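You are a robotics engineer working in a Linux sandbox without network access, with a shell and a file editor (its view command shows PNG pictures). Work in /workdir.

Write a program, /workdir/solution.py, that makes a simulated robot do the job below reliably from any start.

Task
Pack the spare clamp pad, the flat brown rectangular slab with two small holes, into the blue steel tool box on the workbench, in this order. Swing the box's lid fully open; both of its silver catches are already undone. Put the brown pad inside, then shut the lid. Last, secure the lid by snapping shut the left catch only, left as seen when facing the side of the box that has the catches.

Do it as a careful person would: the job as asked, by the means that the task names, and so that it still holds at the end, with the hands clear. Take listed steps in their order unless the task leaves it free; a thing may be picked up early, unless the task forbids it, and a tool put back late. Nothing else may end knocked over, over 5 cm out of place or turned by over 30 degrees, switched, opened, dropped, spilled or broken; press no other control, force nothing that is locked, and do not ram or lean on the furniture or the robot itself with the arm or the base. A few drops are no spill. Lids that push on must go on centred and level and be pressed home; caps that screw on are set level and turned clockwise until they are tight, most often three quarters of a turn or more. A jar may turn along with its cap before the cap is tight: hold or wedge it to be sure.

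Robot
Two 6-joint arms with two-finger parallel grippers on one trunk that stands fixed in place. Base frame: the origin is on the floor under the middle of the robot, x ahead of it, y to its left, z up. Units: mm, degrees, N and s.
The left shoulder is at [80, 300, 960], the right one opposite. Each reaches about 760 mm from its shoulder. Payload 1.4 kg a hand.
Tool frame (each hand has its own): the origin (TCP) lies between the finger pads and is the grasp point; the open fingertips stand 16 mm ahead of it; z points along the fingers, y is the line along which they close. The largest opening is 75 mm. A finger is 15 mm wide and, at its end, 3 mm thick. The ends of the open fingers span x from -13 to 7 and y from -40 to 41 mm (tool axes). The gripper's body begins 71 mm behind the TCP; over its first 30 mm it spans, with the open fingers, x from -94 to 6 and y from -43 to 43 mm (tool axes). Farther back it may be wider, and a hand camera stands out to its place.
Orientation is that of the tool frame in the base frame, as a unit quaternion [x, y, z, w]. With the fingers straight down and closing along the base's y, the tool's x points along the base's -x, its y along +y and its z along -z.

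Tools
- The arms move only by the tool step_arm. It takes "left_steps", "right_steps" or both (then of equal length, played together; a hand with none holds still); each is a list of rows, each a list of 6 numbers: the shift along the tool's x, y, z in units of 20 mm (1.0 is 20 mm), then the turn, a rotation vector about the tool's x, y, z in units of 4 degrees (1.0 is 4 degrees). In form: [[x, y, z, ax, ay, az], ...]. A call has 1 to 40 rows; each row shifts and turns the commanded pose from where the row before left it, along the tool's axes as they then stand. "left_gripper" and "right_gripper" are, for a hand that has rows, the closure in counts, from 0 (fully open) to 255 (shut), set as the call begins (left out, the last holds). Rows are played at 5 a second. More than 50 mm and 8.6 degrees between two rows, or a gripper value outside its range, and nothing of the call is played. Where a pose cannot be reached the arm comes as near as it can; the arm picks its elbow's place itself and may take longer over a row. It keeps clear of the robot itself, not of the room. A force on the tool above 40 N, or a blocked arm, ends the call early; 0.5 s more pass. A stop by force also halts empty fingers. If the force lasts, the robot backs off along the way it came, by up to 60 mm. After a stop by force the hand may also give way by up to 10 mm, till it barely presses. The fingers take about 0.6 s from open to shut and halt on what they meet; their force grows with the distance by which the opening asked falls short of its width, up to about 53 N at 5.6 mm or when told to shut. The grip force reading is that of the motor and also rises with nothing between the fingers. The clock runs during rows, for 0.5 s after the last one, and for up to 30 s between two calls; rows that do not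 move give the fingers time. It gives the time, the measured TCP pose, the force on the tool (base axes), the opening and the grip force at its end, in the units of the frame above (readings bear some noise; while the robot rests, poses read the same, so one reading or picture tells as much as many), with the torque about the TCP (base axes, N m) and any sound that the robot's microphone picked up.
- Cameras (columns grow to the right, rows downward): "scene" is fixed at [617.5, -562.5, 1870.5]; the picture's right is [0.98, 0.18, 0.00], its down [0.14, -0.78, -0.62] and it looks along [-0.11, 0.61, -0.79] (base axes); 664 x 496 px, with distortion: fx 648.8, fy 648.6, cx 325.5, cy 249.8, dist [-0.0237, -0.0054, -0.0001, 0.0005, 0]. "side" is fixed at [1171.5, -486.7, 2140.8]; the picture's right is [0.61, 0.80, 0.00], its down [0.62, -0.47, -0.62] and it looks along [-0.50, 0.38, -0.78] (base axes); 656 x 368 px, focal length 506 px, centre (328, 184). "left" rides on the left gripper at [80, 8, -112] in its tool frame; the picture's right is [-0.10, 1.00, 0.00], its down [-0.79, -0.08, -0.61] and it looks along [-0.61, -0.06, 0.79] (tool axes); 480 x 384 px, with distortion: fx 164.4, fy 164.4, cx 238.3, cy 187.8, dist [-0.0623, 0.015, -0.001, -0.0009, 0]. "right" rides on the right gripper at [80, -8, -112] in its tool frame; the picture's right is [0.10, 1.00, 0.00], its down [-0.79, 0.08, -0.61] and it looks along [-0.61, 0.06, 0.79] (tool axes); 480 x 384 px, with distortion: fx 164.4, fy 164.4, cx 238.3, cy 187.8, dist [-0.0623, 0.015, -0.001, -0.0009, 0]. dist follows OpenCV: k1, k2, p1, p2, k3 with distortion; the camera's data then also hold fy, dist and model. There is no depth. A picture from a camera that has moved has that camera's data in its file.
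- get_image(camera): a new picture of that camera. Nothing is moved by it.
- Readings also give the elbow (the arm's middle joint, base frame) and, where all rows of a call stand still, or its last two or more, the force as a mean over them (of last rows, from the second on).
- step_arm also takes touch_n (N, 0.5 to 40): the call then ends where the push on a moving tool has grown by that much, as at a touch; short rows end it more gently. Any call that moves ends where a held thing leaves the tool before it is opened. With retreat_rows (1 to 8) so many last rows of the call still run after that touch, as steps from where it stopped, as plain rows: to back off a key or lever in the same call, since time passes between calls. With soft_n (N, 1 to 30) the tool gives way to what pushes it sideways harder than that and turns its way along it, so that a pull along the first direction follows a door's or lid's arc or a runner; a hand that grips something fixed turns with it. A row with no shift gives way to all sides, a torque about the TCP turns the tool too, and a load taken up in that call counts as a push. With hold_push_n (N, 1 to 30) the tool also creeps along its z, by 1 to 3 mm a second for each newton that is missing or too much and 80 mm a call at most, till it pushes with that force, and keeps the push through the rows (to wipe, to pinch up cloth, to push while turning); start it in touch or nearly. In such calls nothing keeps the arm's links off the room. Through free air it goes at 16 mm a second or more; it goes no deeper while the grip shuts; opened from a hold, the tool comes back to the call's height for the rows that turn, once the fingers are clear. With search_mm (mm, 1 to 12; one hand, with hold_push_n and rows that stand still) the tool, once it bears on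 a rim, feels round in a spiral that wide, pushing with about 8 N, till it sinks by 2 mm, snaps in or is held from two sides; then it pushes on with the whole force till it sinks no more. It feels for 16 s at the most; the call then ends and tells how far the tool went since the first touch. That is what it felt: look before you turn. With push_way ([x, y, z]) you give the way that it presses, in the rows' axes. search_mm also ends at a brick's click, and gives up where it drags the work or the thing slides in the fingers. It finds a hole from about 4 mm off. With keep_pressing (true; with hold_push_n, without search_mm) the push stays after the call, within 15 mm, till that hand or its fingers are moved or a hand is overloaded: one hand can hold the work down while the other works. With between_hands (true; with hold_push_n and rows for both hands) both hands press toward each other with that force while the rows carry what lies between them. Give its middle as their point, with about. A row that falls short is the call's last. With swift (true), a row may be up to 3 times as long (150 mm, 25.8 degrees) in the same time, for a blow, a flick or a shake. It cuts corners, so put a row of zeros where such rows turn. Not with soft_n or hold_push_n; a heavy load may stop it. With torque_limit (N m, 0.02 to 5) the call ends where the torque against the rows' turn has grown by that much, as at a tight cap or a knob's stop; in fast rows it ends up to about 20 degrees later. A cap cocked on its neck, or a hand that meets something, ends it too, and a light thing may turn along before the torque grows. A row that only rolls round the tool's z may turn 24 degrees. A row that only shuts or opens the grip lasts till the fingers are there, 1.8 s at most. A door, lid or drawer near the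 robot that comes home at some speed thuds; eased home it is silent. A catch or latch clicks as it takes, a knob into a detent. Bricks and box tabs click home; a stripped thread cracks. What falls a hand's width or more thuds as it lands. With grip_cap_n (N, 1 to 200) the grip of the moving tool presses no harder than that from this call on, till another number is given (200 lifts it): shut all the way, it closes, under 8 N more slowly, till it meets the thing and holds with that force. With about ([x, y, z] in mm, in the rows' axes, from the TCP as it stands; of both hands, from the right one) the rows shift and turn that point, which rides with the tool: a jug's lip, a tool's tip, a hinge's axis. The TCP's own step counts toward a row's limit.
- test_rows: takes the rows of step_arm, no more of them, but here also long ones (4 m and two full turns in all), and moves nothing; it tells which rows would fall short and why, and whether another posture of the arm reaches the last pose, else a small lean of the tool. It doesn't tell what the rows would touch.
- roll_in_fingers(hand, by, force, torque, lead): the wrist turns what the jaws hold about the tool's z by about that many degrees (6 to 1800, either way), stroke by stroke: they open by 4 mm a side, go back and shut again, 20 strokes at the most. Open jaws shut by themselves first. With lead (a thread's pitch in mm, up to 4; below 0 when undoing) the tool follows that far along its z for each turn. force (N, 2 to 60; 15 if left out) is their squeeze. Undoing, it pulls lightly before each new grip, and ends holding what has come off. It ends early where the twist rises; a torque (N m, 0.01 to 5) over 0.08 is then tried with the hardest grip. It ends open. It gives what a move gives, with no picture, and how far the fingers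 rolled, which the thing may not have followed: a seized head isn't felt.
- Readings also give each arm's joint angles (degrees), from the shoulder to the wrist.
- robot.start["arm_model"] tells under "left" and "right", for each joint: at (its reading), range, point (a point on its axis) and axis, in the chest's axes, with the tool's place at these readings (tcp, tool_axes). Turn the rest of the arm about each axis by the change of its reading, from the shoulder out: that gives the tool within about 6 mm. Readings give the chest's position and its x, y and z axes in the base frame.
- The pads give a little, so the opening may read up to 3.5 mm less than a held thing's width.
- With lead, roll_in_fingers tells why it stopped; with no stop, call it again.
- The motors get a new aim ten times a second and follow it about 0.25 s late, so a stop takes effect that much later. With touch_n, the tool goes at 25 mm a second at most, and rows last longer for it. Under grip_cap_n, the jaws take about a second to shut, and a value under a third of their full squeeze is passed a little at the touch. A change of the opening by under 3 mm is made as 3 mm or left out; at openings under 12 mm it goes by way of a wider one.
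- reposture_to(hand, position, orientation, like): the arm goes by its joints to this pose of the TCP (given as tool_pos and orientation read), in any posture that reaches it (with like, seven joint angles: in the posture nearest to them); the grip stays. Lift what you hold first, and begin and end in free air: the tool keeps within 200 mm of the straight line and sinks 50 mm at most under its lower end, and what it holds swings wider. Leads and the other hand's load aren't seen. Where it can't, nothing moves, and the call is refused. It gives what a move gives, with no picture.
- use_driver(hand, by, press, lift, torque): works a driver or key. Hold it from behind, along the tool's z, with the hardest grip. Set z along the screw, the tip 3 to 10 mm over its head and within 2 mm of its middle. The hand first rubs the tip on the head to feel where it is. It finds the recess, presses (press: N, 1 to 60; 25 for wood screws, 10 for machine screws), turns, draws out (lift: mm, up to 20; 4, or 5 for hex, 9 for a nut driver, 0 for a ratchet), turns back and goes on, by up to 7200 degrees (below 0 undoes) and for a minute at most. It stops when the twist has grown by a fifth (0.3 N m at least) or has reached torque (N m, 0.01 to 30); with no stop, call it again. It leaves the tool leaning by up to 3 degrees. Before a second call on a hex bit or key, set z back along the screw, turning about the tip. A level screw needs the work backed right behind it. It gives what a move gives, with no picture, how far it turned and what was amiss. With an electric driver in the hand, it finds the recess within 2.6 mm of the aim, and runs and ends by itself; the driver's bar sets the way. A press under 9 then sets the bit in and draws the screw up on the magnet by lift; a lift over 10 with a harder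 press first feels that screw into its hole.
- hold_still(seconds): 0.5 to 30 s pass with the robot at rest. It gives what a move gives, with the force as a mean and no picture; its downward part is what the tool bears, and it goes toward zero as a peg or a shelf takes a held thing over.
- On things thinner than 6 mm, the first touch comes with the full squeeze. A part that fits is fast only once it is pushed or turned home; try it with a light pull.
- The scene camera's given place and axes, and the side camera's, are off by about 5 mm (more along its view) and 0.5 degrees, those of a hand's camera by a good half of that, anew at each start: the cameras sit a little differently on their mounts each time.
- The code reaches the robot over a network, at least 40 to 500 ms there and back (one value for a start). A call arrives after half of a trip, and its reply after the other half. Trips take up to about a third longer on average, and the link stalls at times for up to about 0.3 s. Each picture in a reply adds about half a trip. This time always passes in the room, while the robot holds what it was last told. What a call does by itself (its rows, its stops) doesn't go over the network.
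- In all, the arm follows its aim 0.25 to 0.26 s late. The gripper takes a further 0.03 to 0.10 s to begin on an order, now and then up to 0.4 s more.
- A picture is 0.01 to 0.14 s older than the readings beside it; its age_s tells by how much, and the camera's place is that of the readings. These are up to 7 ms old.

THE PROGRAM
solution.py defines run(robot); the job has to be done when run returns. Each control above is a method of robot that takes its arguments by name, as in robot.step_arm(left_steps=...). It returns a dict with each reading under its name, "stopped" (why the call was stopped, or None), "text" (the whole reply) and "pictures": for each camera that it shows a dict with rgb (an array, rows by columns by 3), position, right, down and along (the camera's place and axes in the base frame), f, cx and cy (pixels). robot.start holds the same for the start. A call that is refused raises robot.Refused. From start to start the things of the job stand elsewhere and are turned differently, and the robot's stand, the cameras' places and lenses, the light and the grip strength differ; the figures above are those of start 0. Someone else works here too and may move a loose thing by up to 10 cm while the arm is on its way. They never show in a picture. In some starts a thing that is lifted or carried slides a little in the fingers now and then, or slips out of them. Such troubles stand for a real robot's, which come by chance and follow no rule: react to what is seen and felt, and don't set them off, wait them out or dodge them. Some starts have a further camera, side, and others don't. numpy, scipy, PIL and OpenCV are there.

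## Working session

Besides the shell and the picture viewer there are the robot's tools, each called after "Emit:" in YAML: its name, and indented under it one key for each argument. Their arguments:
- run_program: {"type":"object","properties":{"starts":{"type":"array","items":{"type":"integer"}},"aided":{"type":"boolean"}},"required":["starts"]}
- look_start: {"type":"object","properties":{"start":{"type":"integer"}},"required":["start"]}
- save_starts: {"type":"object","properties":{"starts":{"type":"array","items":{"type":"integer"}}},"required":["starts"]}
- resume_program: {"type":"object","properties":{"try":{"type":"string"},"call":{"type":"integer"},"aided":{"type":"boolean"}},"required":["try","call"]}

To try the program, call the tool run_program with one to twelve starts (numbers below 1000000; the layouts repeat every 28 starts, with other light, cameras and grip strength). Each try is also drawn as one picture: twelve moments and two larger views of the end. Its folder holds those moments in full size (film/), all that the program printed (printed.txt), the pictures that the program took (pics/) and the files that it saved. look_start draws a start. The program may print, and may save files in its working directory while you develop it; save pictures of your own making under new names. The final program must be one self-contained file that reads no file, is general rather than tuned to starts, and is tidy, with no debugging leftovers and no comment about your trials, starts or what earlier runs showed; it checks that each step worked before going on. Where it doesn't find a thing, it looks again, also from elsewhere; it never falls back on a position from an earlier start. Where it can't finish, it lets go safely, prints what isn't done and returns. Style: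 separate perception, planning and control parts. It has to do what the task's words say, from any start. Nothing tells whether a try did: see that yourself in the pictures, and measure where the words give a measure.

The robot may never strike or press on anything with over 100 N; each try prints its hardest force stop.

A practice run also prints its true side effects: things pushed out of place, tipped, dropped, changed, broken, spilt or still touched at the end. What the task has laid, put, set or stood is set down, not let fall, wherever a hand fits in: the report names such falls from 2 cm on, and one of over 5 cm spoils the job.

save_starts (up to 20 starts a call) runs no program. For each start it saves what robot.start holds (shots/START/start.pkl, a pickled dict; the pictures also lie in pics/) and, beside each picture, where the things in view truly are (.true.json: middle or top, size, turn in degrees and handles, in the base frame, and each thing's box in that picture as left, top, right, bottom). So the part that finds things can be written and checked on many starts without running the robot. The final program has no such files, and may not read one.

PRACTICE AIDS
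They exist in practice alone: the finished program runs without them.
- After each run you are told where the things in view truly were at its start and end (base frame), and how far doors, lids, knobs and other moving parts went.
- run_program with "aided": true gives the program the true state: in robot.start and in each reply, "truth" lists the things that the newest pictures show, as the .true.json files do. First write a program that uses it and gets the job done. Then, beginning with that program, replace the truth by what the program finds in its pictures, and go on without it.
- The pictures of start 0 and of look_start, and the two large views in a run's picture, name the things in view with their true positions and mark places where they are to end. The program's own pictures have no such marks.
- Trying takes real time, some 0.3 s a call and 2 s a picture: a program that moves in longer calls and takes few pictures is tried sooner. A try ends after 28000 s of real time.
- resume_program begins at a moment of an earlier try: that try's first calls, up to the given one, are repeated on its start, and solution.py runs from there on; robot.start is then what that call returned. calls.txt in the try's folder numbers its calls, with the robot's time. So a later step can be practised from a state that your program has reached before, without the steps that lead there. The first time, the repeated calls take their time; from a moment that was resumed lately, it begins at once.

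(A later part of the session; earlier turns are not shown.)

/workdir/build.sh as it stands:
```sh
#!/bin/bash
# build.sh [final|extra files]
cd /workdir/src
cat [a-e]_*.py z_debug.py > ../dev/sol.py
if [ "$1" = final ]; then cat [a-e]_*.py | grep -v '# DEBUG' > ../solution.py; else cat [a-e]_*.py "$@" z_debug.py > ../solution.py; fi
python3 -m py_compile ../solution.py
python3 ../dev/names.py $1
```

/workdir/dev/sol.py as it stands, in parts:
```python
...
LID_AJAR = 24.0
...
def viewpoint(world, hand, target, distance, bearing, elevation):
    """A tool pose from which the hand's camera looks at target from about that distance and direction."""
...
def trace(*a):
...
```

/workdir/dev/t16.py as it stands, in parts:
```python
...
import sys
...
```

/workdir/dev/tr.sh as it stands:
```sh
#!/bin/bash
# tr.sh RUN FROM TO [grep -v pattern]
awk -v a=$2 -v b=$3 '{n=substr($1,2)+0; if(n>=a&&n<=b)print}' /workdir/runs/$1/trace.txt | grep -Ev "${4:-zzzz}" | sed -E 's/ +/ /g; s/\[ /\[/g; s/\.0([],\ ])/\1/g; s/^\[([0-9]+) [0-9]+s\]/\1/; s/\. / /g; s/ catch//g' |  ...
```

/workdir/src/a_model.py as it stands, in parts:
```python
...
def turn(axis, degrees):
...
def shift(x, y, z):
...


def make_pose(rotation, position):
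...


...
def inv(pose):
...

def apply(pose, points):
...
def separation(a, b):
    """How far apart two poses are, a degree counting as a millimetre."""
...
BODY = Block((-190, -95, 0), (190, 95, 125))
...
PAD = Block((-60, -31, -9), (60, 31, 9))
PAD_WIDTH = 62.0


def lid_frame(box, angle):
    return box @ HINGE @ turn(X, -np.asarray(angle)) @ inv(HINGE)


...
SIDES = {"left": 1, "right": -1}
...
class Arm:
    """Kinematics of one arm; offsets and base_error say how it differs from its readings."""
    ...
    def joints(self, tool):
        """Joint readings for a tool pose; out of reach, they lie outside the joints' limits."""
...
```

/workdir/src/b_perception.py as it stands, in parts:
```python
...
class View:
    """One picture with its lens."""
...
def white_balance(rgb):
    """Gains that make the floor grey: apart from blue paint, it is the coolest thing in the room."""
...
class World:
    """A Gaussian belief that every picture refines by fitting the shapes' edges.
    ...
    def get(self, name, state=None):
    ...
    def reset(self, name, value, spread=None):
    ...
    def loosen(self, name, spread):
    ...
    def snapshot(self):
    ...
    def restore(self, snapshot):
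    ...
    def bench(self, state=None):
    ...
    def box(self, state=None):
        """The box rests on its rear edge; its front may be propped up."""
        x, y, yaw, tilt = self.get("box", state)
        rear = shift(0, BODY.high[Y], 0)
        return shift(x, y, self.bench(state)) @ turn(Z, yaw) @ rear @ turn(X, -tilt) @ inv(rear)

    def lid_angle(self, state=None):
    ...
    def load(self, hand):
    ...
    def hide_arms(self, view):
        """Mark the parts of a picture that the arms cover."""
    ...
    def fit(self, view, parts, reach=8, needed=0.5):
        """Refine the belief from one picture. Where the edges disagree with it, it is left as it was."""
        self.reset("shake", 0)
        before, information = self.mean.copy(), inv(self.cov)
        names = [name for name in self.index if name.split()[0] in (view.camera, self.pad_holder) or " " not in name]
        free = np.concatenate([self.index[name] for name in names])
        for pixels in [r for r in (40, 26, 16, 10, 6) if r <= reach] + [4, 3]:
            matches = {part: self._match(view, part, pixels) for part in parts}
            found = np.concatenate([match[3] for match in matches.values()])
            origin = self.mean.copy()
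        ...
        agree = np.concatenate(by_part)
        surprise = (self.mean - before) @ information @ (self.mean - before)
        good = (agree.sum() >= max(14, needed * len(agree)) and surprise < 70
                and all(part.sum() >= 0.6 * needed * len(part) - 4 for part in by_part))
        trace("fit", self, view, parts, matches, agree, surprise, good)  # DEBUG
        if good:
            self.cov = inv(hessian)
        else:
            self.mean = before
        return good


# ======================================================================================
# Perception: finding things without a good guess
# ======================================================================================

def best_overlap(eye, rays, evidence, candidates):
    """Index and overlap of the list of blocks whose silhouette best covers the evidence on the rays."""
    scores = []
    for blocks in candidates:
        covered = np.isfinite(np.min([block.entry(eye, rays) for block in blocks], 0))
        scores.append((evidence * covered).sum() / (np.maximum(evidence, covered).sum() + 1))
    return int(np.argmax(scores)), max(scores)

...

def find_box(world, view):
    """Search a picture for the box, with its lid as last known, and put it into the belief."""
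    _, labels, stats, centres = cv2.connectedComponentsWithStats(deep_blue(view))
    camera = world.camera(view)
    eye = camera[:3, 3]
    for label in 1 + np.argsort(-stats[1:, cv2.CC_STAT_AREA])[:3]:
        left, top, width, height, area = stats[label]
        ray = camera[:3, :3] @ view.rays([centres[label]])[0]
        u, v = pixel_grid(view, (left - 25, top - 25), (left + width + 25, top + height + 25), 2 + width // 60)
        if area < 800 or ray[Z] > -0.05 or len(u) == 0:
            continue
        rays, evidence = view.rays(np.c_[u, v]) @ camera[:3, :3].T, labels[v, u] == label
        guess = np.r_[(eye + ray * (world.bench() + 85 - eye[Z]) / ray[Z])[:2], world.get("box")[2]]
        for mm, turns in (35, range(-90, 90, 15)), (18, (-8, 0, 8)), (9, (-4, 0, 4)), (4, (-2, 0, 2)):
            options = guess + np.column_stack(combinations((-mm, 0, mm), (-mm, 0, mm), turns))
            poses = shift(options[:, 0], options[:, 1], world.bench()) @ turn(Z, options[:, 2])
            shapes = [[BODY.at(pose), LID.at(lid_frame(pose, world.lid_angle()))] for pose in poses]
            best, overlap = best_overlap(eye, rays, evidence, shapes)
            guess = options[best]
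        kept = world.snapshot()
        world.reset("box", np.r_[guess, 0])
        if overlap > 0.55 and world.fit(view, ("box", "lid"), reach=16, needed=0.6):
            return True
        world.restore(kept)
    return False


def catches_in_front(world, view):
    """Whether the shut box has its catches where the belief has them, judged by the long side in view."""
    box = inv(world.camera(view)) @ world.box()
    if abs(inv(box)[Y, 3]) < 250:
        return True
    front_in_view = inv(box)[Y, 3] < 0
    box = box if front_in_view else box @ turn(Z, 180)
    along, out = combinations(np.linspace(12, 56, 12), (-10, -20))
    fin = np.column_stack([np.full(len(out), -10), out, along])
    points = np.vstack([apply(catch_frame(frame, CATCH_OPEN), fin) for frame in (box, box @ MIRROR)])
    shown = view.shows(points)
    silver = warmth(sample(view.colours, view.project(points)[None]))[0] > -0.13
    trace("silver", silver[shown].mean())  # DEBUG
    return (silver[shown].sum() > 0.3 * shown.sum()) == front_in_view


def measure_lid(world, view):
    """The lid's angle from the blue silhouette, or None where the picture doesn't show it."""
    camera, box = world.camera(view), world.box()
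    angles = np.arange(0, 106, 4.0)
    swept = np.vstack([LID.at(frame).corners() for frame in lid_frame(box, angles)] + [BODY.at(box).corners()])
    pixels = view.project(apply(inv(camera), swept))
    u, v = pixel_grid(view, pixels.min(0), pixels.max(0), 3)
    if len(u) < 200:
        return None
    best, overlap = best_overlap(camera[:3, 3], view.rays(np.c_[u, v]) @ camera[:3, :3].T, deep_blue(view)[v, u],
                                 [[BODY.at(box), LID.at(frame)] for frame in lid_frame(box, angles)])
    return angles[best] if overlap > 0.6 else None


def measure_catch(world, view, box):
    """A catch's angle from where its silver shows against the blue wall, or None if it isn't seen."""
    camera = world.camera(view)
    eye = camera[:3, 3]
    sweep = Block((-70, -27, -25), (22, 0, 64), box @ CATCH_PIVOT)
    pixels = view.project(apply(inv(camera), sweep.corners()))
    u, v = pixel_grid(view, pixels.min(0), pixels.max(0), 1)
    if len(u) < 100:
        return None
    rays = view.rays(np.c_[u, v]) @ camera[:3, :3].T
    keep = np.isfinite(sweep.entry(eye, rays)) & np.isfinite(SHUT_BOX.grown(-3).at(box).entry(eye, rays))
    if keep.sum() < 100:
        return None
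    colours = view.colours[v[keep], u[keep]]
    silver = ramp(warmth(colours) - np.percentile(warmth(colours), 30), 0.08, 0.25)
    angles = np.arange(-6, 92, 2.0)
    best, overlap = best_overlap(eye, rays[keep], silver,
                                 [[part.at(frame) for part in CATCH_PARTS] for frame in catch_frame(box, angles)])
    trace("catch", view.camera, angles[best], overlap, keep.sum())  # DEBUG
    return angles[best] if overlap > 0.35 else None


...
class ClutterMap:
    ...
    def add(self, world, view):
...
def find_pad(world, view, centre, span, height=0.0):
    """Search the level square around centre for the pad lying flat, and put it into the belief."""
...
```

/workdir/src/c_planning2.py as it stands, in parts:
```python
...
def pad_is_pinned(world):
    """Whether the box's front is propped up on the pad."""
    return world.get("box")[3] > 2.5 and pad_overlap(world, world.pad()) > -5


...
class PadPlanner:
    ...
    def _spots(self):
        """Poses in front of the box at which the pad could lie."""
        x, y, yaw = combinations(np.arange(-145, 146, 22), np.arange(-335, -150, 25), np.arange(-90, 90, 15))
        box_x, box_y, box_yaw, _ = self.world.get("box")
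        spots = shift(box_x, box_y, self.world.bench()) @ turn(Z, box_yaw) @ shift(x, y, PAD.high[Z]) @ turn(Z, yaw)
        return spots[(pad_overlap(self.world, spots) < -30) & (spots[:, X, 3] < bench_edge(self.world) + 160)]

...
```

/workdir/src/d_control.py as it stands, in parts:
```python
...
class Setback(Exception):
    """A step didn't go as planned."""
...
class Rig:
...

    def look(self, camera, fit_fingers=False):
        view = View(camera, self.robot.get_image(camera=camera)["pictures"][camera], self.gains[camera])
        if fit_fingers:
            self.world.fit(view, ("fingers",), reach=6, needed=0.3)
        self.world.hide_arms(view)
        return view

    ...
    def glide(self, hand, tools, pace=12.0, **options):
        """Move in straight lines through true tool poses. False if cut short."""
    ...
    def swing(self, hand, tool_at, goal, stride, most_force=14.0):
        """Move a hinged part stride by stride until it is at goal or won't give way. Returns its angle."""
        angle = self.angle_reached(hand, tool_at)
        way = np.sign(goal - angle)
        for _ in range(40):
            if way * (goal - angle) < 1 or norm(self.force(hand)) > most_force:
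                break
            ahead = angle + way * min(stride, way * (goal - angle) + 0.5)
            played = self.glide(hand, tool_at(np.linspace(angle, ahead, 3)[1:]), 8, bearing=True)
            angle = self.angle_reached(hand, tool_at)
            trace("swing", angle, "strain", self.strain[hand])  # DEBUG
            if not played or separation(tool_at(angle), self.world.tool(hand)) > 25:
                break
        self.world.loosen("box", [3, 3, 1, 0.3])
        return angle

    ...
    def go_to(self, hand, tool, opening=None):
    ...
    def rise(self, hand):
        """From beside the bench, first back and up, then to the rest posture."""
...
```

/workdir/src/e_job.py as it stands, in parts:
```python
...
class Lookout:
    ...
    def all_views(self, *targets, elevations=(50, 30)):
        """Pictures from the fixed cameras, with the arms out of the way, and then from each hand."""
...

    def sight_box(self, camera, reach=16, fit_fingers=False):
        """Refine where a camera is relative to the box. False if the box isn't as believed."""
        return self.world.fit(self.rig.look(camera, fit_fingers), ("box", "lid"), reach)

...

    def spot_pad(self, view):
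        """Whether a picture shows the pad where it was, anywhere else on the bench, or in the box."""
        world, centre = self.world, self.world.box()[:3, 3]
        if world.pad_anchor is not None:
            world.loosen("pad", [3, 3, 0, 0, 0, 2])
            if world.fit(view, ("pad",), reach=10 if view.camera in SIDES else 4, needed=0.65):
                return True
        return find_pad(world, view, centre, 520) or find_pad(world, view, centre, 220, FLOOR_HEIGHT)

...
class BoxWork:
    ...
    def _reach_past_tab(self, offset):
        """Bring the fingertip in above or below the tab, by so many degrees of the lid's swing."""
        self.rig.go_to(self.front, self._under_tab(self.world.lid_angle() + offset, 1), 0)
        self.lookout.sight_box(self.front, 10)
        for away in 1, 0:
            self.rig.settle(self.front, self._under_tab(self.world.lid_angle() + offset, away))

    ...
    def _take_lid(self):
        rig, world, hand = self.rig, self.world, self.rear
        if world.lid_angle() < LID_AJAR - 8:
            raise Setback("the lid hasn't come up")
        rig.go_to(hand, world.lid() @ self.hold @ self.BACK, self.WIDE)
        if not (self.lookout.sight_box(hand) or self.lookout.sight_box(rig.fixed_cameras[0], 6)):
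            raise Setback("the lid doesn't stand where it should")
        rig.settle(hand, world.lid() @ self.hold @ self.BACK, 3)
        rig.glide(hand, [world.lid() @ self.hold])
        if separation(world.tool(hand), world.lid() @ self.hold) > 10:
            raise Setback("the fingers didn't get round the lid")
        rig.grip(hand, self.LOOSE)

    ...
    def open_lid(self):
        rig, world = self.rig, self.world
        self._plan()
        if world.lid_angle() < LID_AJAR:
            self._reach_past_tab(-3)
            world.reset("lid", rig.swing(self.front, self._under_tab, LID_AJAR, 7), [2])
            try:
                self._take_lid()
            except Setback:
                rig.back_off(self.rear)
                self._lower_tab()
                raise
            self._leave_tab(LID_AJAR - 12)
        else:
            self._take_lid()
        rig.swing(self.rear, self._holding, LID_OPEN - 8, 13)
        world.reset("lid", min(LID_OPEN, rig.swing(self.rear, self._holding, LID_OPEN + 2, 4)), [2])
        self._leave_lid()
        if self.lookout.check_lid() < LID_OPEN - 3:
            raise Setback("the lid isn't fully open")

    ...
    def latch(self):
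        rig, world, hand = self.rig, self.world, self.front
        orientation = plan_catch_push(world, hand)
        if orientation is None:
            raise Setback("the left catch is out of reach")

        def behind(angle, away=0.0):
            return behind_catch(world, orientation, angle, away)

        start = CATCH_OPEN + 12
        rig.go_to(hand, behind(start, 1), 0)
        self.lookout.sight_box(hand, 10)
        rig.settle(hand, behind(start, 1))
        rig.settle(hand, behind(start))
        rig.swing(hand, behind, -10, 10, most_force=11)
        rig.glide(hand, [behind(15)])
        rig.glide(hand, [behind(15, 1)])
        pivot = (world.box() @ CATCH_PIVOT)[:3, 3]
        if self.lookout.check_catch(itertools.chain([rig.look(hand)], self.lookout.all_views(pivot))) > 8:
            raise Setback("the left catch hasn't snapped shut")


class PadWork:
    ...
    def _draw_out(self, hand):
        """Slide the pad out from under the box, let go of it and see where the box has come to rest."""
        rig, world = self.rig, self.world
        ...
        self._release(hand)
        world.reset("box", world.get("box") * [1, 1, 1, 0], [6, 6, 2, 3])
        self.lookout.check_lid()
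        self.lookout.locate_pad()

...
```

```bash
cd /workdir; python3 - <<'E'
p='/workdir/src/d_control.py'; s=open(p).read()
s=s.replace('''    def look(self, camera, fit_fingers=False):
        view = View(camera, self.robot.get_image(camera=camera)["pictures"][camera], self.gains[camera])
        if fit_fingers:
            self.world.fit(view, ("fingers",), reach=6, needed=0.3)
''','''    def look(self, camera):
        view = View(camera, self.robot.get_image(camera=camera)["pictures"][camera], self.gains[camera])
''')
s=s.replace('''        way = np.sign(goal - angle)
''','''        way, stops = np.sign(goal - angle), 0
''')
s=s.replace('''            played = self.glide(hand, tool_at(np.linspace(angle, ahead, 3)[1:]), 8, bearing=True)
''','''            stops += not self.glide(hand, tool_at(np.linspace(angle, ahead, 3)[1:]), 8, bearing=True)
''').replace("if not played or separation(tool_at","if stops > 2 or separation(tool_at")
open(p,'w').write(s)

p='/workdir/src/b_perception.py'; s=open(p).read()
s=s.replace('''        """Refine the belief from one picture. Where the edges disagree with it, it is left as it was."""''',
'''        """Refine the belief from one picture and return the share of the edges that agree with it.

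        Where too few agree, the belief is left as it was and the result is 0.
        """''')
s=s.replace('''            self.mean = before
        return good
''','''            self.mean = before
        return agree.mean() if good else 0.0

    def best_of(self, trial, options):
        """Make a trial for each option on the belief as it stands; keep the best outcome and return its score."""
        kept = best = self.snapshot()
        top = 0.0
        for option in options:
            score = trial(option)
            if score > top:
                top, best = score, self.snapshot()
            self.restore(kept)
        self.restore(best)
        return top
''')
s=s.replace('''def find_box(world, view):
    """Search a picture for the box, with its lid as last known, and put it into the belief."""''','''def find_box(world, view, tilt):
    """Search a picture for the box, with its lid as last known, and put it into the belief. 0 if it isn't found."""''')
s=s.replace('''            poses = shift(options[:, 0], options[:, 1], world.bench()) @ turn(Z, options[:, 2])
''','''            poses = box_pose(*options.T, tilt, world.bench())
''')
s=s.replace('''        world.reset("box", np.r_[guess, 0])
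        if overlap > 0.55 and world.fit(view, ("box", "lid"), reach=16, needed=0.6):
            return True
        world.restore(kept)
    return False
''','''        world.reset("box", np.r_[guess, tilt], [15, 15, 4, 0.5 if tilt else 0.1])
        score = overlap > 0.55 and world.fit(view, ("box", "lid"), reach=10, needed=0.55)
        if score:
            return score
        world.restore(kept)
    return 0.0
''')
s=s.replace('''        """The box rests on its rear edge; its front may be propped up."""
        x, y, yaw, tilt = self.get("box", state)
        rear = shift(0, BODY.high[Y], 0)
        return shift(x, y, self.bench(state)) @ turn(Z, yaw) @ rear @ turn(X, -tilt) @ inv(rear)
''','''        return box_pose(*self.get("box", state), self.bench(state))

    def box_is_propped(self):
        return self.get("box")[3] > PROPPED_TILT / 2
''')
s=s.replace('''def catches_in_front(''','''def calibrate_hand(world, view, reach):
    """Fit a hand's camera to its own fingers, and the arm to the box."""
    view.hidden[:] = 0
    world.fit(view, ("fingers",), reach=6, needed=0.3)
    world.hide_arms(view)
    return world.fit(view, ("box", "lid"), reach)


def catches_in_front(''')
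open(p,'w').write(s)

p='/workdir/src/a_model.py'; s=open(p).read()
s=s.replace('''def lid_frame(''','''def box_pose(x, y, yaw, tilt, bench):
    """The box rests on its rear edge; its front may be propped up."""
    rear = shift(0, BODY.high[Y], 0)
    return shift(x, y, bench) @ turn(Z, yaw) @ rear @ turn(X, -tilt) @ inv(rear)


def lid_frame(''').replace('''PAD_WIDTH = 62.0
''','''PAD_WIDTH = 62.0
PROPPED_TILT = np.degrees(PAD.high[Z] / BODY.high[Y])  # of a box whose front rests on the pad
''')
open(p,'w').write(s)

p='/workdir/src/c_planning2.py'; s=open(p).read()
s=s.replace('world.get("box")[3] > 2.5 and','world.box_is_propped() and')
s=s.replace('''        box_x, box_y, box_yaw, _ = self.world.get("box")
        spots = shift(box_x, box_y, self.world.bench()) @ turn(Z, box_yaw) @ shift(x, y, PAD.high[Z]) @ turn(Z, yaw)
''','''        spots = box_pose(*self.world.get("box")[:3], 0, self.world.bench()) @ shift(x, y, PAD.high[Z]) @ turn(Z, yaw)
''')
open(p,'w').write(s)

p='/workdir/src/e_job.py'; s=open(p).read()
a=s.index('    def sight_box('); b=s.index('    def spot_pad(')
s=s[:a]+'''    def sight_box(self, camera, reach=16):
        """Refine where a camera is relative to the box. 0 if the box isn't as believed."""
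        return self.world.fit(self.rig.look(camera), ("box", "lid"), reach)

    def confirm_box(self, hand, reach=16):
        """Before a hand touches the box, make sure that it stands as believed."""
        if not (self.sight_box(hand, reach) or any(self.sight_box(camera, 4) for camera in self.rig.fixed_cameras)):
            raise Setback("the box or its lid doesn't stand where it should")

    def survey(self):
        """Find the box, and let each hand learn its own errors by seeing the box from two places.

        One picture hardly tells a level box from a propped one, so a belief in each is carried along.
        """
        rig, world = self.rig, self.world
        beliefs, scores = {tilt: World().snapshot() for tilt in (0, PROPPED_TILT)}, collections.Counter()

        def weigh(trial):
            before = scores.total()
            for tilt, belief in beliefs.items():
                world.restore(belief)
                scores[tilt] += trial(tilt)
                beliefs[tilt] = world.snapshot()
            world.restore(beliefs[max(scores, key=scores.get)])
            trace("scores", *scores.values())  # DEBUG
            return scores.total() > before

        for hand in SIDES:
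            rig.rise(hand)
        for overview in map(rig.look, rig.fixed_cameras + list(SIDES)):
            if weigh(lambda tilt: find_box_either_way(world, overview, tilt)):
                break
        else:
            raise Setback("no camera shows the tool box")
        for hand in SIDES:
            sightings = 0
            for direction in None, (55, 20), (30, 35), (70, 30):
                if direction:
                    tool = viewpoint(world, hand, apply(world.box(), (-100, 0, 80)), 380,
                                     -SIDES[hand] * direction[0], direction[1])
                    if tool is None or sightings > 1:
                        continue
                    rig.go_to(hand, tool)
                view = rig.look(hand)
                sightings += weigh(lambda _: calibrate_hand(world, view, 16 if sightings else 26))
            if not sightings:
                raise Setback(f"the {hand} hand's camera doesn't show the tool box")
        self.clutter.add(world, overview)
        find_pad(world, overview, world.box()[:3, 3], 520)

    def check_lid(self):
        """Measure the box's place and the lid's angle afresh."""
        for view in self.all_views(apply(self.world.box(), (-100, 0, 125)), elevations=(20, 40)):
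            if track_box(self.world, view):
                self.clutter.add(self.world, view)
                return self.world.lid_angle()
        raise Setback("no camera shows the lid")

'''+s[b:]
s=s.replace('''        if not (self.lookout.sight_box(hand) or self.lookout.sight_box(rig.fixed_cameras[0], 6)):
            raise Setback("the lid doesn't stand where it should")
''','''        self.lookout.confirm_box(hand)
''').replace("self.lookout.sight_box(self.front, 10)","self.lookout.confirm_box(self.front, 10)").replace("self.lookout.sight_box(hand, 10)","self.lookout.confirm_box(hand, 10)")
s=s.replace("self._under_tab, LID_AJAR, 7)","self._under_tab, LID_AJAR, 5)")
s=s.replace('''        world.reset("box", world.get("box") * [1, 1, 1, 0], [6, 6, 2, 3])
''','')
open(p,'w').write(s)

p='/workdir/src/b_perception.py'; s=open(p).read()
s=s.replace('''def measure_lid(''','''def find_box_either_way(world, view, tilt):
    """Find the shut box when it isn't known which of its sides has the catches."""
    def trial(yaw):
        world.reset("box", [0, 0, yaw, 0])
        score = find_box(world, view, tilt)
        return score and score * catches_in_front(world, view)

    return world.best_of(trial, (0, 180))


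def measure_lid(''')
s=s.replace('''def measure_catch(''','''def track_box(world, view):
    """Follow the box and its lid in a new picture; a propped box may have come down since. 0 if it isn't seen."""
    def trial(tilt):
        angle = measure_lid(world, view)
        world.reset("lid", world.lid_angle() if angle is None else angle, [4])
        if tilt is not None:
            return 0.95 * find_box(world, view, tilt)
        world.loosen("box", [4, 4, 1.5, 0])
        return world.fit(view, ("box", "lid"), reach=10, needed=0.55)

    return world.best_of(trial, (None, 0, PROPPED_TILT) if world.box_is_propped() else (None, 0))


def measure_catch(''')
open(p,'w').write(s)
p='/workdir/src/d_control.py'; s=open(p).read()
s=s.replace('loosen("box", [3, 3, 1, 0.3])','loosen("box", [3, 3, 1, 0])')
open(p,'w').write(s)
E
./build.sh; python3 --version; cat > dev/t7.py <<'E'
from common import *; from sol import *
import sys,vis
def world_of(d):
    w=World()
    for h in SIDES:
        w.joints[h]=Arm(h).joints(make_pose(Rotation.from_quat(d[h+'_orientation']),d[h+'_tool_pos'])); w.opening[h]=d[h+'_opening']
    return w
if __name__=='__main__':
  for s in range(int(sys.argv[1]),int(sys.argv[2])):
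    d,T=load(s); out=[s,'T' if T['tool box']['tilt']>2 else '']
    for c in ['scene','side']:
      if c in d['pictures']:
        out+=['|']
        for tilt in 0,PROPPED_TILT:
            w=world_of(d); v=View(c,d['pictures'][c],white_balance(d['pictures'][c]['rgb'])); w.hide_arms(v); LINES.clear()
            ok=find_box_either_way(w,v,tilt); out+=['%d%s'%(100*ok,'!' if abs(w.get('box')[2])>5 else '')]
    print(*out,end=' ;  ')
E
cd dev; (python3 t7.py 0 20 > /tmp/a.txt 2>&1 & python3 t7.py 20 40 > /tmp/b.txt 2>&1; wait); cat /tmp/a.txt /tmp/b.txt
```

```text
Python 3.13.15
0  | 100 88 | 94 83 ;  1  | 99 86 | 96 92 ;  2  | 92 83 | 98 91 ;  3  | 95 85 | 91 80 ;  4 T | 79 99 | 87 95 ;  5  | 100 85 | 98 82 ;  6 T | 74! 96 | 76 97 ;  7  | 85 67 | 98 92 ;  8  | 99 85 | 96 82 ;  9  | 98 83 | 99 73 ;  10  | 100 89 | 97 87 ;  11  | 99 82 | 95 84 ;  12  | 99 91 | 96 94 ;  13  | 99 86 | 86 71 ;  14  | 93 80 | 100 87 ;  15  | 96 83 | 98 96 ;  16  | 96 80 | 96 89 ;  17  | 100 86 | 92 84 ;  18  | 98 82 | 95 95 ;  19  | 98 88 | 98 85 ;  20  | 95 78 | 94 78 ;  21  | 99 92 | 94 92 ;  22  | 93 77 | 98 96 ;  23  | 99 94 | 88 76 ;  24 T | 58 98 | 68 89 ;  25  | 99 88 | 88 73 ;  26  | 87 64 | 99 65 ;  27  | 100 92 | 98 88 ;  28  | 99 84 | 99 91 ;  29  | 99 94 | 97 92 ;  30  | 99 90 | 98 93 ;  31  | 98 82 | 92 81! ;  32 T | 75! 80 | 78 90 ;  33  | 100 83 | 97 90 ;  34 T | 80 97 | 78! 94 ;  35  | 97 80 | 98 77 ;  36  | 100 92 | 91 86 ;  37  | 98 84 | 97 92 ;  38  | 97 80 | 94 83 ;  39  | 98 75 | 88 69 ;  
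```

Emit:
run_program:
  starts: [4,6,24]
  aided: true

```text
start 4: the program ran to its end; ended at 256 s after 109 calls; force stops 0; side effects: none; picture: runs/014_start4/film.png
truly, at the start (base frame, mm): tool box lid middle [604.0, 301.0, 1060.0], turned to -0.0 degrees (shut 0.0, open 100.0); spare clamp pad middle [530.0, 130.0, 909.0], turned -128.0 degrees; tool box middle [604.0, 297.0, 971.0], turned 0.0 degrees; tool box left catch middle [463.0, 193.0, 1002.0], turned to 80.0 degrees (shut 0.0, open 80.0); washer middle [490.0, -180.0, 901.0], turned -90.0 degrees; washer middle [490.0, -145.0, 901.0], turned -90.0 degrees; washer middle [490.0, -110.0, 901.0], turned -90.0 degrees; washer middle [525.0, -145.0, 901.0], turned -90.0 degrees; washer middle [525.0, -110.0, 901.0], turned -90.0 degrees; measuring jug middle [650.0, -270.0, 972.0], turned 110.0 degrees; bolt middle [670.0, -110.0, 909.0], turned -98.0 degrees; right workbench drawer middle [598.0, 1.0, 778.0], slid to 0.0 (shut 0.0, open 415.0); bolt middle [702.0, -110.0, 909.0], turned -92.0 degrees; marker pen middle [620.0, 650.0, 909.0], turned -82.0 degrees
truly, at the end (base frame, mm): tool box lid middle [607.0, 298.0, 1051.0], turned to -0.0 degrees (shut 0.0, open 100.0); spare clamp pad middle [530.0, 130.0, 909.0], turned -128.0 degrees; tool box middle [607.0, 302.0, 962.0], turned 1.0 degrees; tool box left catch middle [467.0, 194.0, 984.0], turned to 80.0 degrees (shut 0.0, open 80.0); washer middle [490.0, -180.0, 901.0], turned -90.0 degrees; washer middle [490.0, -145.0, 901.0], turned -90.0 degrees; measuring jug middle [650.0, -270.0, 972.0], turned 110.0 degrees; washer middle [525.0, -145.0, 901.0], turned -90.0 degrees; washer middle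 [490.0, -110.0, 901.0], turned -90.0 degrees; washer middle [525.0, -110.0, 901.0], turned -90.0 degrees; marker pen middle [620.0, 650.0, 909.0], turned -82.0 degrees
truly, parts that move: tool box lid turns from 0 (shut) to 100 (open) degrees: -0 at the start, -0 to 3 on the way, -0 at the end; tool box left catch turns from 0 (shut) to 80 (open) degrees: 80 at the start, 80 to 80 on the way, 80 at the end; right workbench drawer slides from 0 (shut) to 415 (open) mm: 0 at the start, 0 to 0 on the way, 0 at the end; left workbench drawer slides from 0 (shut) to 415 (open) mm: 0 at the start, 0 to 0 on the way, 0 at the end; tool box right catch turns from 0 (shut) to 80 (open) degrees: 79.9 at the start, 79.9 to 80 on the way, 80 at the end
Setback: the lid hasn't come up
Setback: the lid hasn't come up
Setback: the lid hasn't come up
Not done, because the lid hasn't come up: open the lid, put the pad inside, shut the lid, snap the left catch, take the hands away

start 6: the program ran to its end; ended at 323 s after 143 calls; force stops 0; side effects: none; picture: runs/014_start6/film.png
truly, at the start (base frame, mm): tool box lid middle [704.0, 1.0, 1060.0], turned to -0.0 degrees (shut 0.0, open 100.0); spare clamp pad middle [567.0, -161.0, 909.0], turned 47.0 degrees; tool box middle [704.0, -4.0, 971.0], turned -1.0 degrees; tool box left catch middle [562.0, -106.0, 1003.0], turned to 80.0 degrees (shut 0.0, open 80.0); washer middle [590.0, -410.0, 901.0], turned -90.0 degrees; washer middle [590.0, -445.0, 901.0], turned -90.0 degrees; washer middle [625.0, -410.0, 901.0], turned -90.0 degrees; washer middle [590.0, -480.0, 901.0], turned -90.0 degrees; washer middle [625.0, -445.0, 901.0], turned -90.0 degrees; right workbench drawer middle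 [698.0, -299.0, 778.0], slid to 0.0 (shut 0.0, open 415.0); left workbench drawer middle [698.0, 359.0, 778.0], slid to 0.0 (shut 0.0, open 415.0); marker pen middle [720.0, 350.0, 909.0], turned -82.0 degrees; parts scale tare button middle [624.0, 575.0, 919.0], slid to -0.0 (shut 0.0, open 2.0); bolt middle [770.0, -410.0, 909.0], turned -98.0 degrees; bolt middle [802.0, -410.0, 909.0], turned -92.0 degrees; sponge middle [830.0, 230.0, 916.0]
truly, at the end (base frame, mm): tool box lid middle [704.0, -13.0, 1051.0], turned to -0.0 degrees (shut 0.0, open 100.0); spare clamp pad middle [686.0, -22.0, 912.0], turned 18.0 degrees; tool box middle [704.0, -10.0, 962.0], turned -1.0 degrees; tool box left catch middle [582.0, -114.0, 1019.0], turned to 0.0 degrees (shut 0.0, open 80.0); washer middle [590.0, -410.0, 901.0], turned -90.0 degrees; washer middle [590.0, -445.0, 901.0], turned -90.0 degrees; washer middle [590.0, -480.0, 901.0], turned -90.0 degrees; washer middle [625.0, -410.0, 901.0], turned -90.0 degrees; washer middle [625.0, -445.0, 901.0], turned -90.0 degrees; parts scale tare button middle [624.0, 575.0, 919.0], slid to -0.0 (shut 0.0, open 2.0); marker pen middle [720.0, 350.0, 909.0], turned -82.0 degrees
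truly, parts that move: tool box lid turns from 0 (shut) to 100 (open) degrees: -0 at the start, -0 to 100 on the way, -0 at the end; tool box left catch turns from 0 (shut) to 80 (open) degrees: 80 at the start, -0 to 80 on the way, 0 at the end; right workbench drawer slides from 0 (shut) to 415 (open) mm: 0 at the start, 0 to 0 on the way, 0 at the end; left workbench drawer slides from 0 (shut) to 415 (open) mm: 0 at the start, 0 to 0 on the way, 0 at the end; parts scale tare button slides from 0 (shut) to 2 (open) mm: -0 at the start, -0 to -0 on the way, -0 at the end; tool box right catch turns from 0 (shut) to 80 (open) degrees: 80 at the start, 80 to 80 on the way, 80 at the end
Done.

start 24: the program ran to its end; ended at 432 s after 172 calls; force stops 0; side effects: none; picture: runs/014_start24/film.png
truly, at the start (base frame, mm): tool box lid middle [655.0, 6.0, 1061.0], turned to -0.0 degrees (shut 0.0, open 100.0); spare clamp pad middle [539.0, -120.0, 909.0], turned -164.0 degrees; tool box middle [655.0, 0.0, 972.0], turned -1.0 degrees; tool box left catch middle [512.0, -100.0, 1005.0], turned to 79.8 degrees (shut 0.0, open 80.0); washer middle [540.0, -410.0, 901.0], turned -90.0 degrees; washer middle [540.0, -445.0, 901.0], turned -90.0 degrees; washer middle [575.0, -410.0, 901.0], turned -90.0 degrees; washer middle [575.0, -445.0, 901.0], turned -90.0 degrees; washer middle [540.0, -480.0, 901.0], turned -90.0 degrees; right workbench drawer middle [648.0, -299.0, 778.0], slid to 0.0 (shut 0.0, open 415.0); marker pen middle [670.0, 350.0, 909.0], turned -82.0 degrees; left workbench drawer middle [648.0, 359.0, 778.0], slid to 0.0 (shut 0.0, open 415.0); parts scale tare button middle [574.0, 575.0, 919.0], slid to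 -0.0 (shut 0.0, open 2.0); bolt middle [720.0, -410.0, 909.0], turned -98.0 degrees; bolt middle [752.0, -410.0, 909.0], turned -92.0 degrees; sponge middle [780.0, 230.0, 916.0]
truly, at the end (base frame, mm): tool box lid middle [656.0, -10.0, 1051.0], turned to -0.0 degrees (shut 0.0, open 100.0); spare clamp pad middle [649.0, -6.0, 912.0], turned -165.0 degrees; tool box middle [656.0, -7.0, 962.0], turned -1.0 degrees; tool box left catch middle [533.0, -110.0, 1019.0], turned to 0.0 degrees (shut 0.0, open 80.0); washer middle [540.0, -410.0, 901.0], turned -90.0 degrees; washer middle [540.0, -445.0, 901.0], turned -90.0 degrees; washer middle [540.0, -480.0, 901.0], turned -90.0 degrees; washer middle [575.0, -410.0, 901.0], turned -90.0 degrees; washer middle [575.0, -445.0, 901.0], turned -90.0 degrees; marker pen middle [670.0, 350.0, 909.0], turned -82.0 degrees; measuring jug middle [700.0, -570.0, 972.0], turned 110.0 degrees; bolt middle [720.0, -410.0, 909.0], turned -98.0 degrees; parts scale middle [660.0, 630.0, 909.0], turned -90.0 degrees; left workbench drawer middle [648.0, 359.0, 778.0], slid to 0.0 (shut 0.0, open 415.0)
truly, parts that move: tool box lid turns from 0 (shut) to 100 (open) degrees: -0 at the start, -0 to 100 on the way, -0 at the end; tool box left catch turns from 0 (shut) to 80 (open) degrees: 79.8 at the start, -0 to 80 on the way, 0 at the end; right workbench drawer slides from 0 (shut) to 415 (open) mm: 0 at the start, 0 to 0 on the way, 0 at the end; left workbench drawer slides from 0 (shut) to 415 (open) mm: 0 at the start, 0 to 0 on the way, 0 at the end; parts scale tare button slides from 0 (shut) to 2 (open) mm: -0 at the start, -0 to -0 on the way, -0 at the end; tool box right catch turns from 0 (shut) to 80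 (open) degrees: 80 at the start, 80 to 80 on the way, 80 at the end
Done.
```

```bash
cd /workdir; dev/tr.sh 014_start4 9 58 'lag|fingers|TRUE|scores' | sed 's/open 0.*//; s/step right//' | cut -c1-100; cd dev;  python3 t16.py 014_start4; ls ../runs/014_start4/film
```

```text
9 fit right box+lid 64/120 chi 11.00 ok box [604.6 312.5 -0.3 0 ] lid 0.00 bench 907.13
9 fit right box+lid 125/129 chi 6.69 ok box [600 294.6 0.2 4.9] lid -0.00 bench 902.50
9 pad candidate scene 526.98 128.95 52.50 0.85
9 fit scene pad 63/67 chi 0.14 ok pad [527.2 132.3 911.6 52.3 0 0 ]
9 STEP open the lid
10  23 [555.7 150.2 1046 -19.9 -6.6 -90 ] F [-2.4 -2.2 0.6] 
11 fit right box+lid 92/93 chi 2.84 ok box [600.1 293 0.1 5 ] lid -0.00 bench 902.48
12  4 [556.3 149.2 1040.5 -19.5 -6.3 -90.7] F [3.4 3.4 0.1] 
13  4 [555.2 149.4 1043.1 -19.8 -6.6 -90 ] F [0.6 0.5 -0.8] 
14  4 [554.3 149.6 1047.7 -19.8 -6.7 -89.9] F [-0.8 -1.5 -1.9] 
15  8 [583 187.6 1057.5 -19.9 -7.3 -88.6] F [-7.8 -8.5 0.4] 
16  5 [585 189.2 1044 -20.1 -6.8 -89.5] F [-4.9 -5.2 0.4] 
17  6 [585.4 191.5 1047.6 -19.8 -6.1 -90.7] F [-1.9 -2.2 -2.5] 
17 swing -2.50 strain [0 -0.8 -0.6 0.1 0 0 ]
18  6 [586.2 192.6 1059.3 -19.9 -6.1 -90.8] F [7 5.5 -3.4] 
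18 swing 1.00 strain [0 -1.1 0 -1.4 -0.1 0 ]
19  6 [591 188.9 1052.2 -20.7 -4.1 -93.1] F [-3.5 -5.9 -5 ] 
19 swing -1.50 strain [0.5 -1.7 -0.7 -4.1 -0.6 -0.6]
20  6 [589.9 188.8 1053.1 -20.7 -5.3 -91.8] F [-5.4 -7 -5.4] 
20 swing -1.00 strain [0.9 -2.2 -0.9 -5.8 -1.3 -0.7]
21 NOTE stopped in row 6 (right hand): the arm was blocked (hand on something outside); the commande
21  6 [591.4 187.7 1044.7 -21.1 -4 -93.4] F [-0.4 -1.3 -1 ] 
21 swing -3.50 strain [-0.2 0.3 0.4 -0.3 0.1 0.1]
22 NOTE None ['heard: thud']
22  6 [590 187.4 1041.3 -20.6 -5.2 -91.6] F [-2.5 -3.9 -3.3] 
22 swing -4.50 strain [0.1 -0.6 -0.2 -1 -0.5 -0.2]
23  6 [588.9 187.2 1042 -20.6 -5.5 -91 ] F [-1.1 -2.4 -3.4] 
23 swing -4.25 strain [0.4 -1.4 -1 -0.9 -1.1 -0.6]
24 NOTE stopped in row 6 (right hand): the arm was blocked (hand on something outside); the commande
24  6 [591 185.5 1035.2 -20.9 -4.5 -92.3] F [-0.5 -0.2 -1.1] 
24 swing -6.25 strain [-0.2 0.3 0.4 -0.3 0.2 0.1]
25  6 [587.3 186.2 1040.4 -20.2 -6.1 -90.3] F [-1.2 -3 -3 ] 
25 swing -4.50 strain [0.1 -0.2 -0.6 0.5 0.1 -0.1]
26  6 [587.8 188.5 1040.7 -19.8 -5.4 -91.8] F [-3.2 -4.4 -3 ] 
26 swing -4.50 strain [0.4 -0.9 -0.9 -0.9 0.3 -0.2]
27  6 [587.9 188.7 1041.8 -20.6 -5.5 -91.4] F [-1.2 -3.6 -5 ] 
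27 swing -4.25 strain [0.5 -1.6 -1.5 -1.7 -0.6 -0.3]
28 NOTE stopped in row 6 (right hand): the arm was blocked (hand on something outside); the commande
28  6 [589.3 187.1 1035.1 -20.8 -4.4 -92.9] F [0.5 0.2 -0.9] 
28 swing -6.25 strain [-0.2 0.3 0.4 -0.3 0.2 0.1]
29  6 [586.7 187.5 1040.2 -20.2 -5.5 -91.2] F [-3.9 -3.5 -2.7] 
29 swing -4.75 strain [-0.1 -0.1 -0.7 -0.6 -0.2 -0.2]
30  6 [586.9 188.5 1041.2 -20 -5.2 -91.7] F [-4.3 -4.6 -4 ] 
30 swing -4.50 strain [0.2 -0.7 -1.7 -1.3 -0.2 -0.4]
31  6 [587.6 189.4 1042.4 -19.9 -4.8 -92.4] F [-4.6 -6.6 -4.8] 
31 swing -4.00 strain [0.4 -1.3 -2 -3.5 -0.2 -0.7]
32 NOTE stopped in row 6 (right hand): the arm was blocked (hand on something outside); the commande
32  6 [588.3 189 1039 -20.3 -4.4 -92.8] F [-2.2 -2.2 -1.7] 
32 swing -5.00 strain [-0.2 0.3 0.4 -0.3 0 0.1]
33  6 [586.7 188.4 1040.7 -20.1 -5.7 -91.5] F [-2.9 -4.6 -3.6] 
33 swing -4.50 strain [-0.1 -0.3 -0.8 -0.5 -0.2 0.2]
34  6 [587.1 188.6 1041.7 -20 -5.2 -91.9] F [-1.1 -3 -4.6] 
34 swing -4.25 strain [0.2 -0.9 -1.8 -1.5 -0.3 -0.1]
35  6 [587.6 189.8 1047.6 -19.9 -5.3 -91.5] F [-4.8 -5.5 -4.7] 
35 swing -2.50 strain [0.4 -1.5 -2 -2.9 -0.3 -0.4]
36 NOTE stopped in row 6 (right hand): the arm was blocked (hand on something outside); the commande
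36  6 [588.6 189.6 1039.4 -20.2 -3.7 -93.6] F [-1.5 -1 -1 ] 
36 swing -5.00 strain [-0.2 0.3 0.4 -0.3 -0.3 0.1]
37  6 [586.7 188.3 1040.9 -20.2 -5.5 -91.3] F [-4.7 -4.3 -3.8] 
37 swing -4.50 strain [-0.1 -0.3 -0.9 -0.2 -0.6 -0.2]
38  6 [587 189 1041.8 -19.9 -5.3 -92 ] F [-4.4 -5.5 -4.7] 
38 swing -4.25 strain [0.2 -0.9 -1.7 -1.5 -0.6 -0.2]
39  6 [587.3 189.7 1047.4 -19.9 -5.6 -91.3] F [-9.6 -8.7 -6.5] 
39 swing -2.50 strain [0.4 -1.6 -2.1 -2.3 -0.6 -0.4]
40  24 [586.1 188.7 1039.7 -20 -6.9 -89.5] F [4.7 2.8 0.5] 
41  8 [555 152.4 1050 -19.8 -7.9 -87.8] F [5.2 4 -1.5] 
41 SETBACK the lid hasn't come up
42  4 [555 152.3 1049.9 -19.8 -7.9 -87.8] F [4.7 3.6 -1.5] 
43  8 [545 143.1 1110.6 -20.6 -11.3 -82.8] F [5.4 4.9 -2.1] 
44 step left 12 [335.4 402.1 1102.7 -179.5 40.5 -180 ] F [-1.6 -0.8 -3.4] open 75.10
45  30 [335.5 -398.9 1091 -178.7 38.3 178.7] F [-1.8 2.7 -2.9] 
46 fit scene box+lid 172/180 chi 2.17 ok box [603 290.6 0.7 5 ] lid -4.50 bench 902.54
46 fit scene box+lid 176/177 chi 0.07 ok box [603.1 303.8 0.8 0 ] lid -0.26 bench 902.61
46 fit scene box+lid 172/180 chi 3.67 ok box [603.2 290.6 0.7 4.7] lid -4.26 bench 901.49
47  33 [560.8 144.2 1038.7 -19.7 -6.6 -89.1] F [-4.7 -3.5 0.1] 
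48 fit right box+lid 87/91 chi 19.72 ok box [603.1 287.9 0.6 4.9] lid -4.19 bench 902.84
49  4 [560.8 141.8 1034.1 -19.4 -6.8 -89.6] F [1.9 1.7 -0.7] 
50  8 [589.4 181.5 1035.7 -19.3 -7 -89.1] F [-5.8 -5.2 -0.1] 
51  4 [590.3 183 1029.6 -19.6 -6.7 -89.9] F [-1.8 -3.1 -0.2] 
52  4 [587.5 184.2 1025.6 -19.2 -6.5 -90.1] F [3.7 1.8 -0.6] 
53  6 [590.2 182.9 1031.7 -19.1 -6.2 -90.5] F [-0.8 -1.1 -2.6] 
53 swing -7.00 strain [0.1 -0.8 -0.2 0 0.2 0 ]
54  6 [588.8 184.8 1042.6 -19.6 -6.1 -90.6] F [-0.8 -0.8 -4.4] 
54 swing -4.00 strain [-0 -0.9 -0.5 -0.7 -0.4 0 ]
55  6 [589.4 185.3 1043.3 -19.2 -5.2 -91.7] F [-1.4 -2.9 -4.9] 
55 swing -3.75 strain [-0 -1.4 -1 -2.1 -0.4 -0.1]
56  6 [589.6 185.3 1044 -19 -5 -92 ] F [-7.1 -6.3 -6.5] 
56 swing -3.50 strain [0.1 -1.8 -1.3 -4.2 -0.3 -0.3]
57  6 [590 185.7 1048.1 -19.1 -5 -91.4] F [-6.6 -5.3 -5 ] 
57 swing -2.50 strain [0.1 -2.3 -1.4 -5.8 -0.1 -0.9]
58 NOTE stopped in row 6 (right hand): the arm was blocked (hand on something outside); the commande
58  6 [590.7 186.3 1043.9 -19.1 -4.1 -92.6] F [-0.7 -1 -0.3] 
58 swing -3.75 strain [-0.2 0.3 0.4 -0.3 -0.3 0.1]
014_start4
20 r  64 9.5 [ 1.1 -2.2 -1.7 -4.8 -1.1 -0.9] 1 10
21 r BLOCK 82 12.1 [ 1.5 -2.8 -2.3 -6.1 -1.8 -1.1] 0 1
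24 r BLOCK 55 6.5 [ 0.9 -2.5 -2.4 -0.4 -1.8 -1.2] 0 1
27 r  45 5.5 [ 0.7 -1.9 -1.9 -1.4 -0.2 -0.5] 1 6
28 r BLOCK 63 7.8 [ 0.8 -2.6 -2.6 -2.  -1.6 -0.6] 0 1
31 r  54 7.7 [ 0.7 -1.6 -2.4 -3.2 -0.3 -0.9] 1 9
32 r BLOCK 75 10.9 [ 0.9 -2.3 -2.9 -5.1 -0.3 -1.1] 0 3
35 r  54 7.1 [ 0.7 -1.8 -2.4 -2.6 -0.4 -0.5] 6 8
36 r BLOCK 75 9.4 [ 1.  -2.6 -3.6 -2.7  0.2 -0.9] 0 2
57 r  52 6.7 [ 0.3 -2.1 -2.  -2.2  0.4 -0.6] 4 9
58 r BLOCK 69 9.1 [ 0.5 -2.6 -2.9 -3.   0.6 -1.1] 0 1
61 r  47 6.1 [ 0.2 -1.5 -2.7 -1.5 -0.3 -0.6] 3 8
62 r BLOCK 65 7.9 [ 0.4 -2.2 -3.7 -1.8  0.3 -0.4] 0 1
66 r  60 8.3 [ 0.4 -1.7 -3.1 -3.1 -0.1 -0.7] 4 8
67 r BLOCK 77 10.0 [ 0.6 -2.3 -4.2 -3.  -0.  -0.8] 0 1
84 r  49 5.9 [ 0.5 -1.8 -2.6 -1.3 -0.7 -0.3] 7 7
85 r BLOCK 66 7.8 [ 0.7 -2.3 -3.9 -1.  -0.3 -1. ] 0 2
88 r  47 6.8 [ 0.4 -1.1 -2.7 -2.6 -0.2 -0.7] 2 10
89 r BLOCK 64 8.9 [ 0.6 -1.5 -4.  -2.9  0.4 -0.9] 0 0
92 r BLOCK 49 5.8 [ 0.5 -1.6 -3.1 -0.7 -0.  -0.6] 0 1
95 r  53 7.5 [ 0.5 -1.7 -2.2 -3.3 -0.2 -0.6] 0 6
96 r BLOCK 74 10.5 [ 0.6 -2.4 -3.  -4.5 -1.  -0.8] 0 2
99 r  57 7.5 [ 0.5 -2.  -2.4 -2.7 -0.5 -0.4] 1 9
100 r BLOCK 77 10.5 [ 0.7 -2.7 -2.9 -4.6 -0.3 -0.4] 0 2
00_0s.png
01_12s.png
02_31s.png
03_56s.png
04_74s.png
05_95s.png
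06_114s.png
07_136s.png
08_160s.png
09_195s.png
10_232s.png
11_256s.png
```

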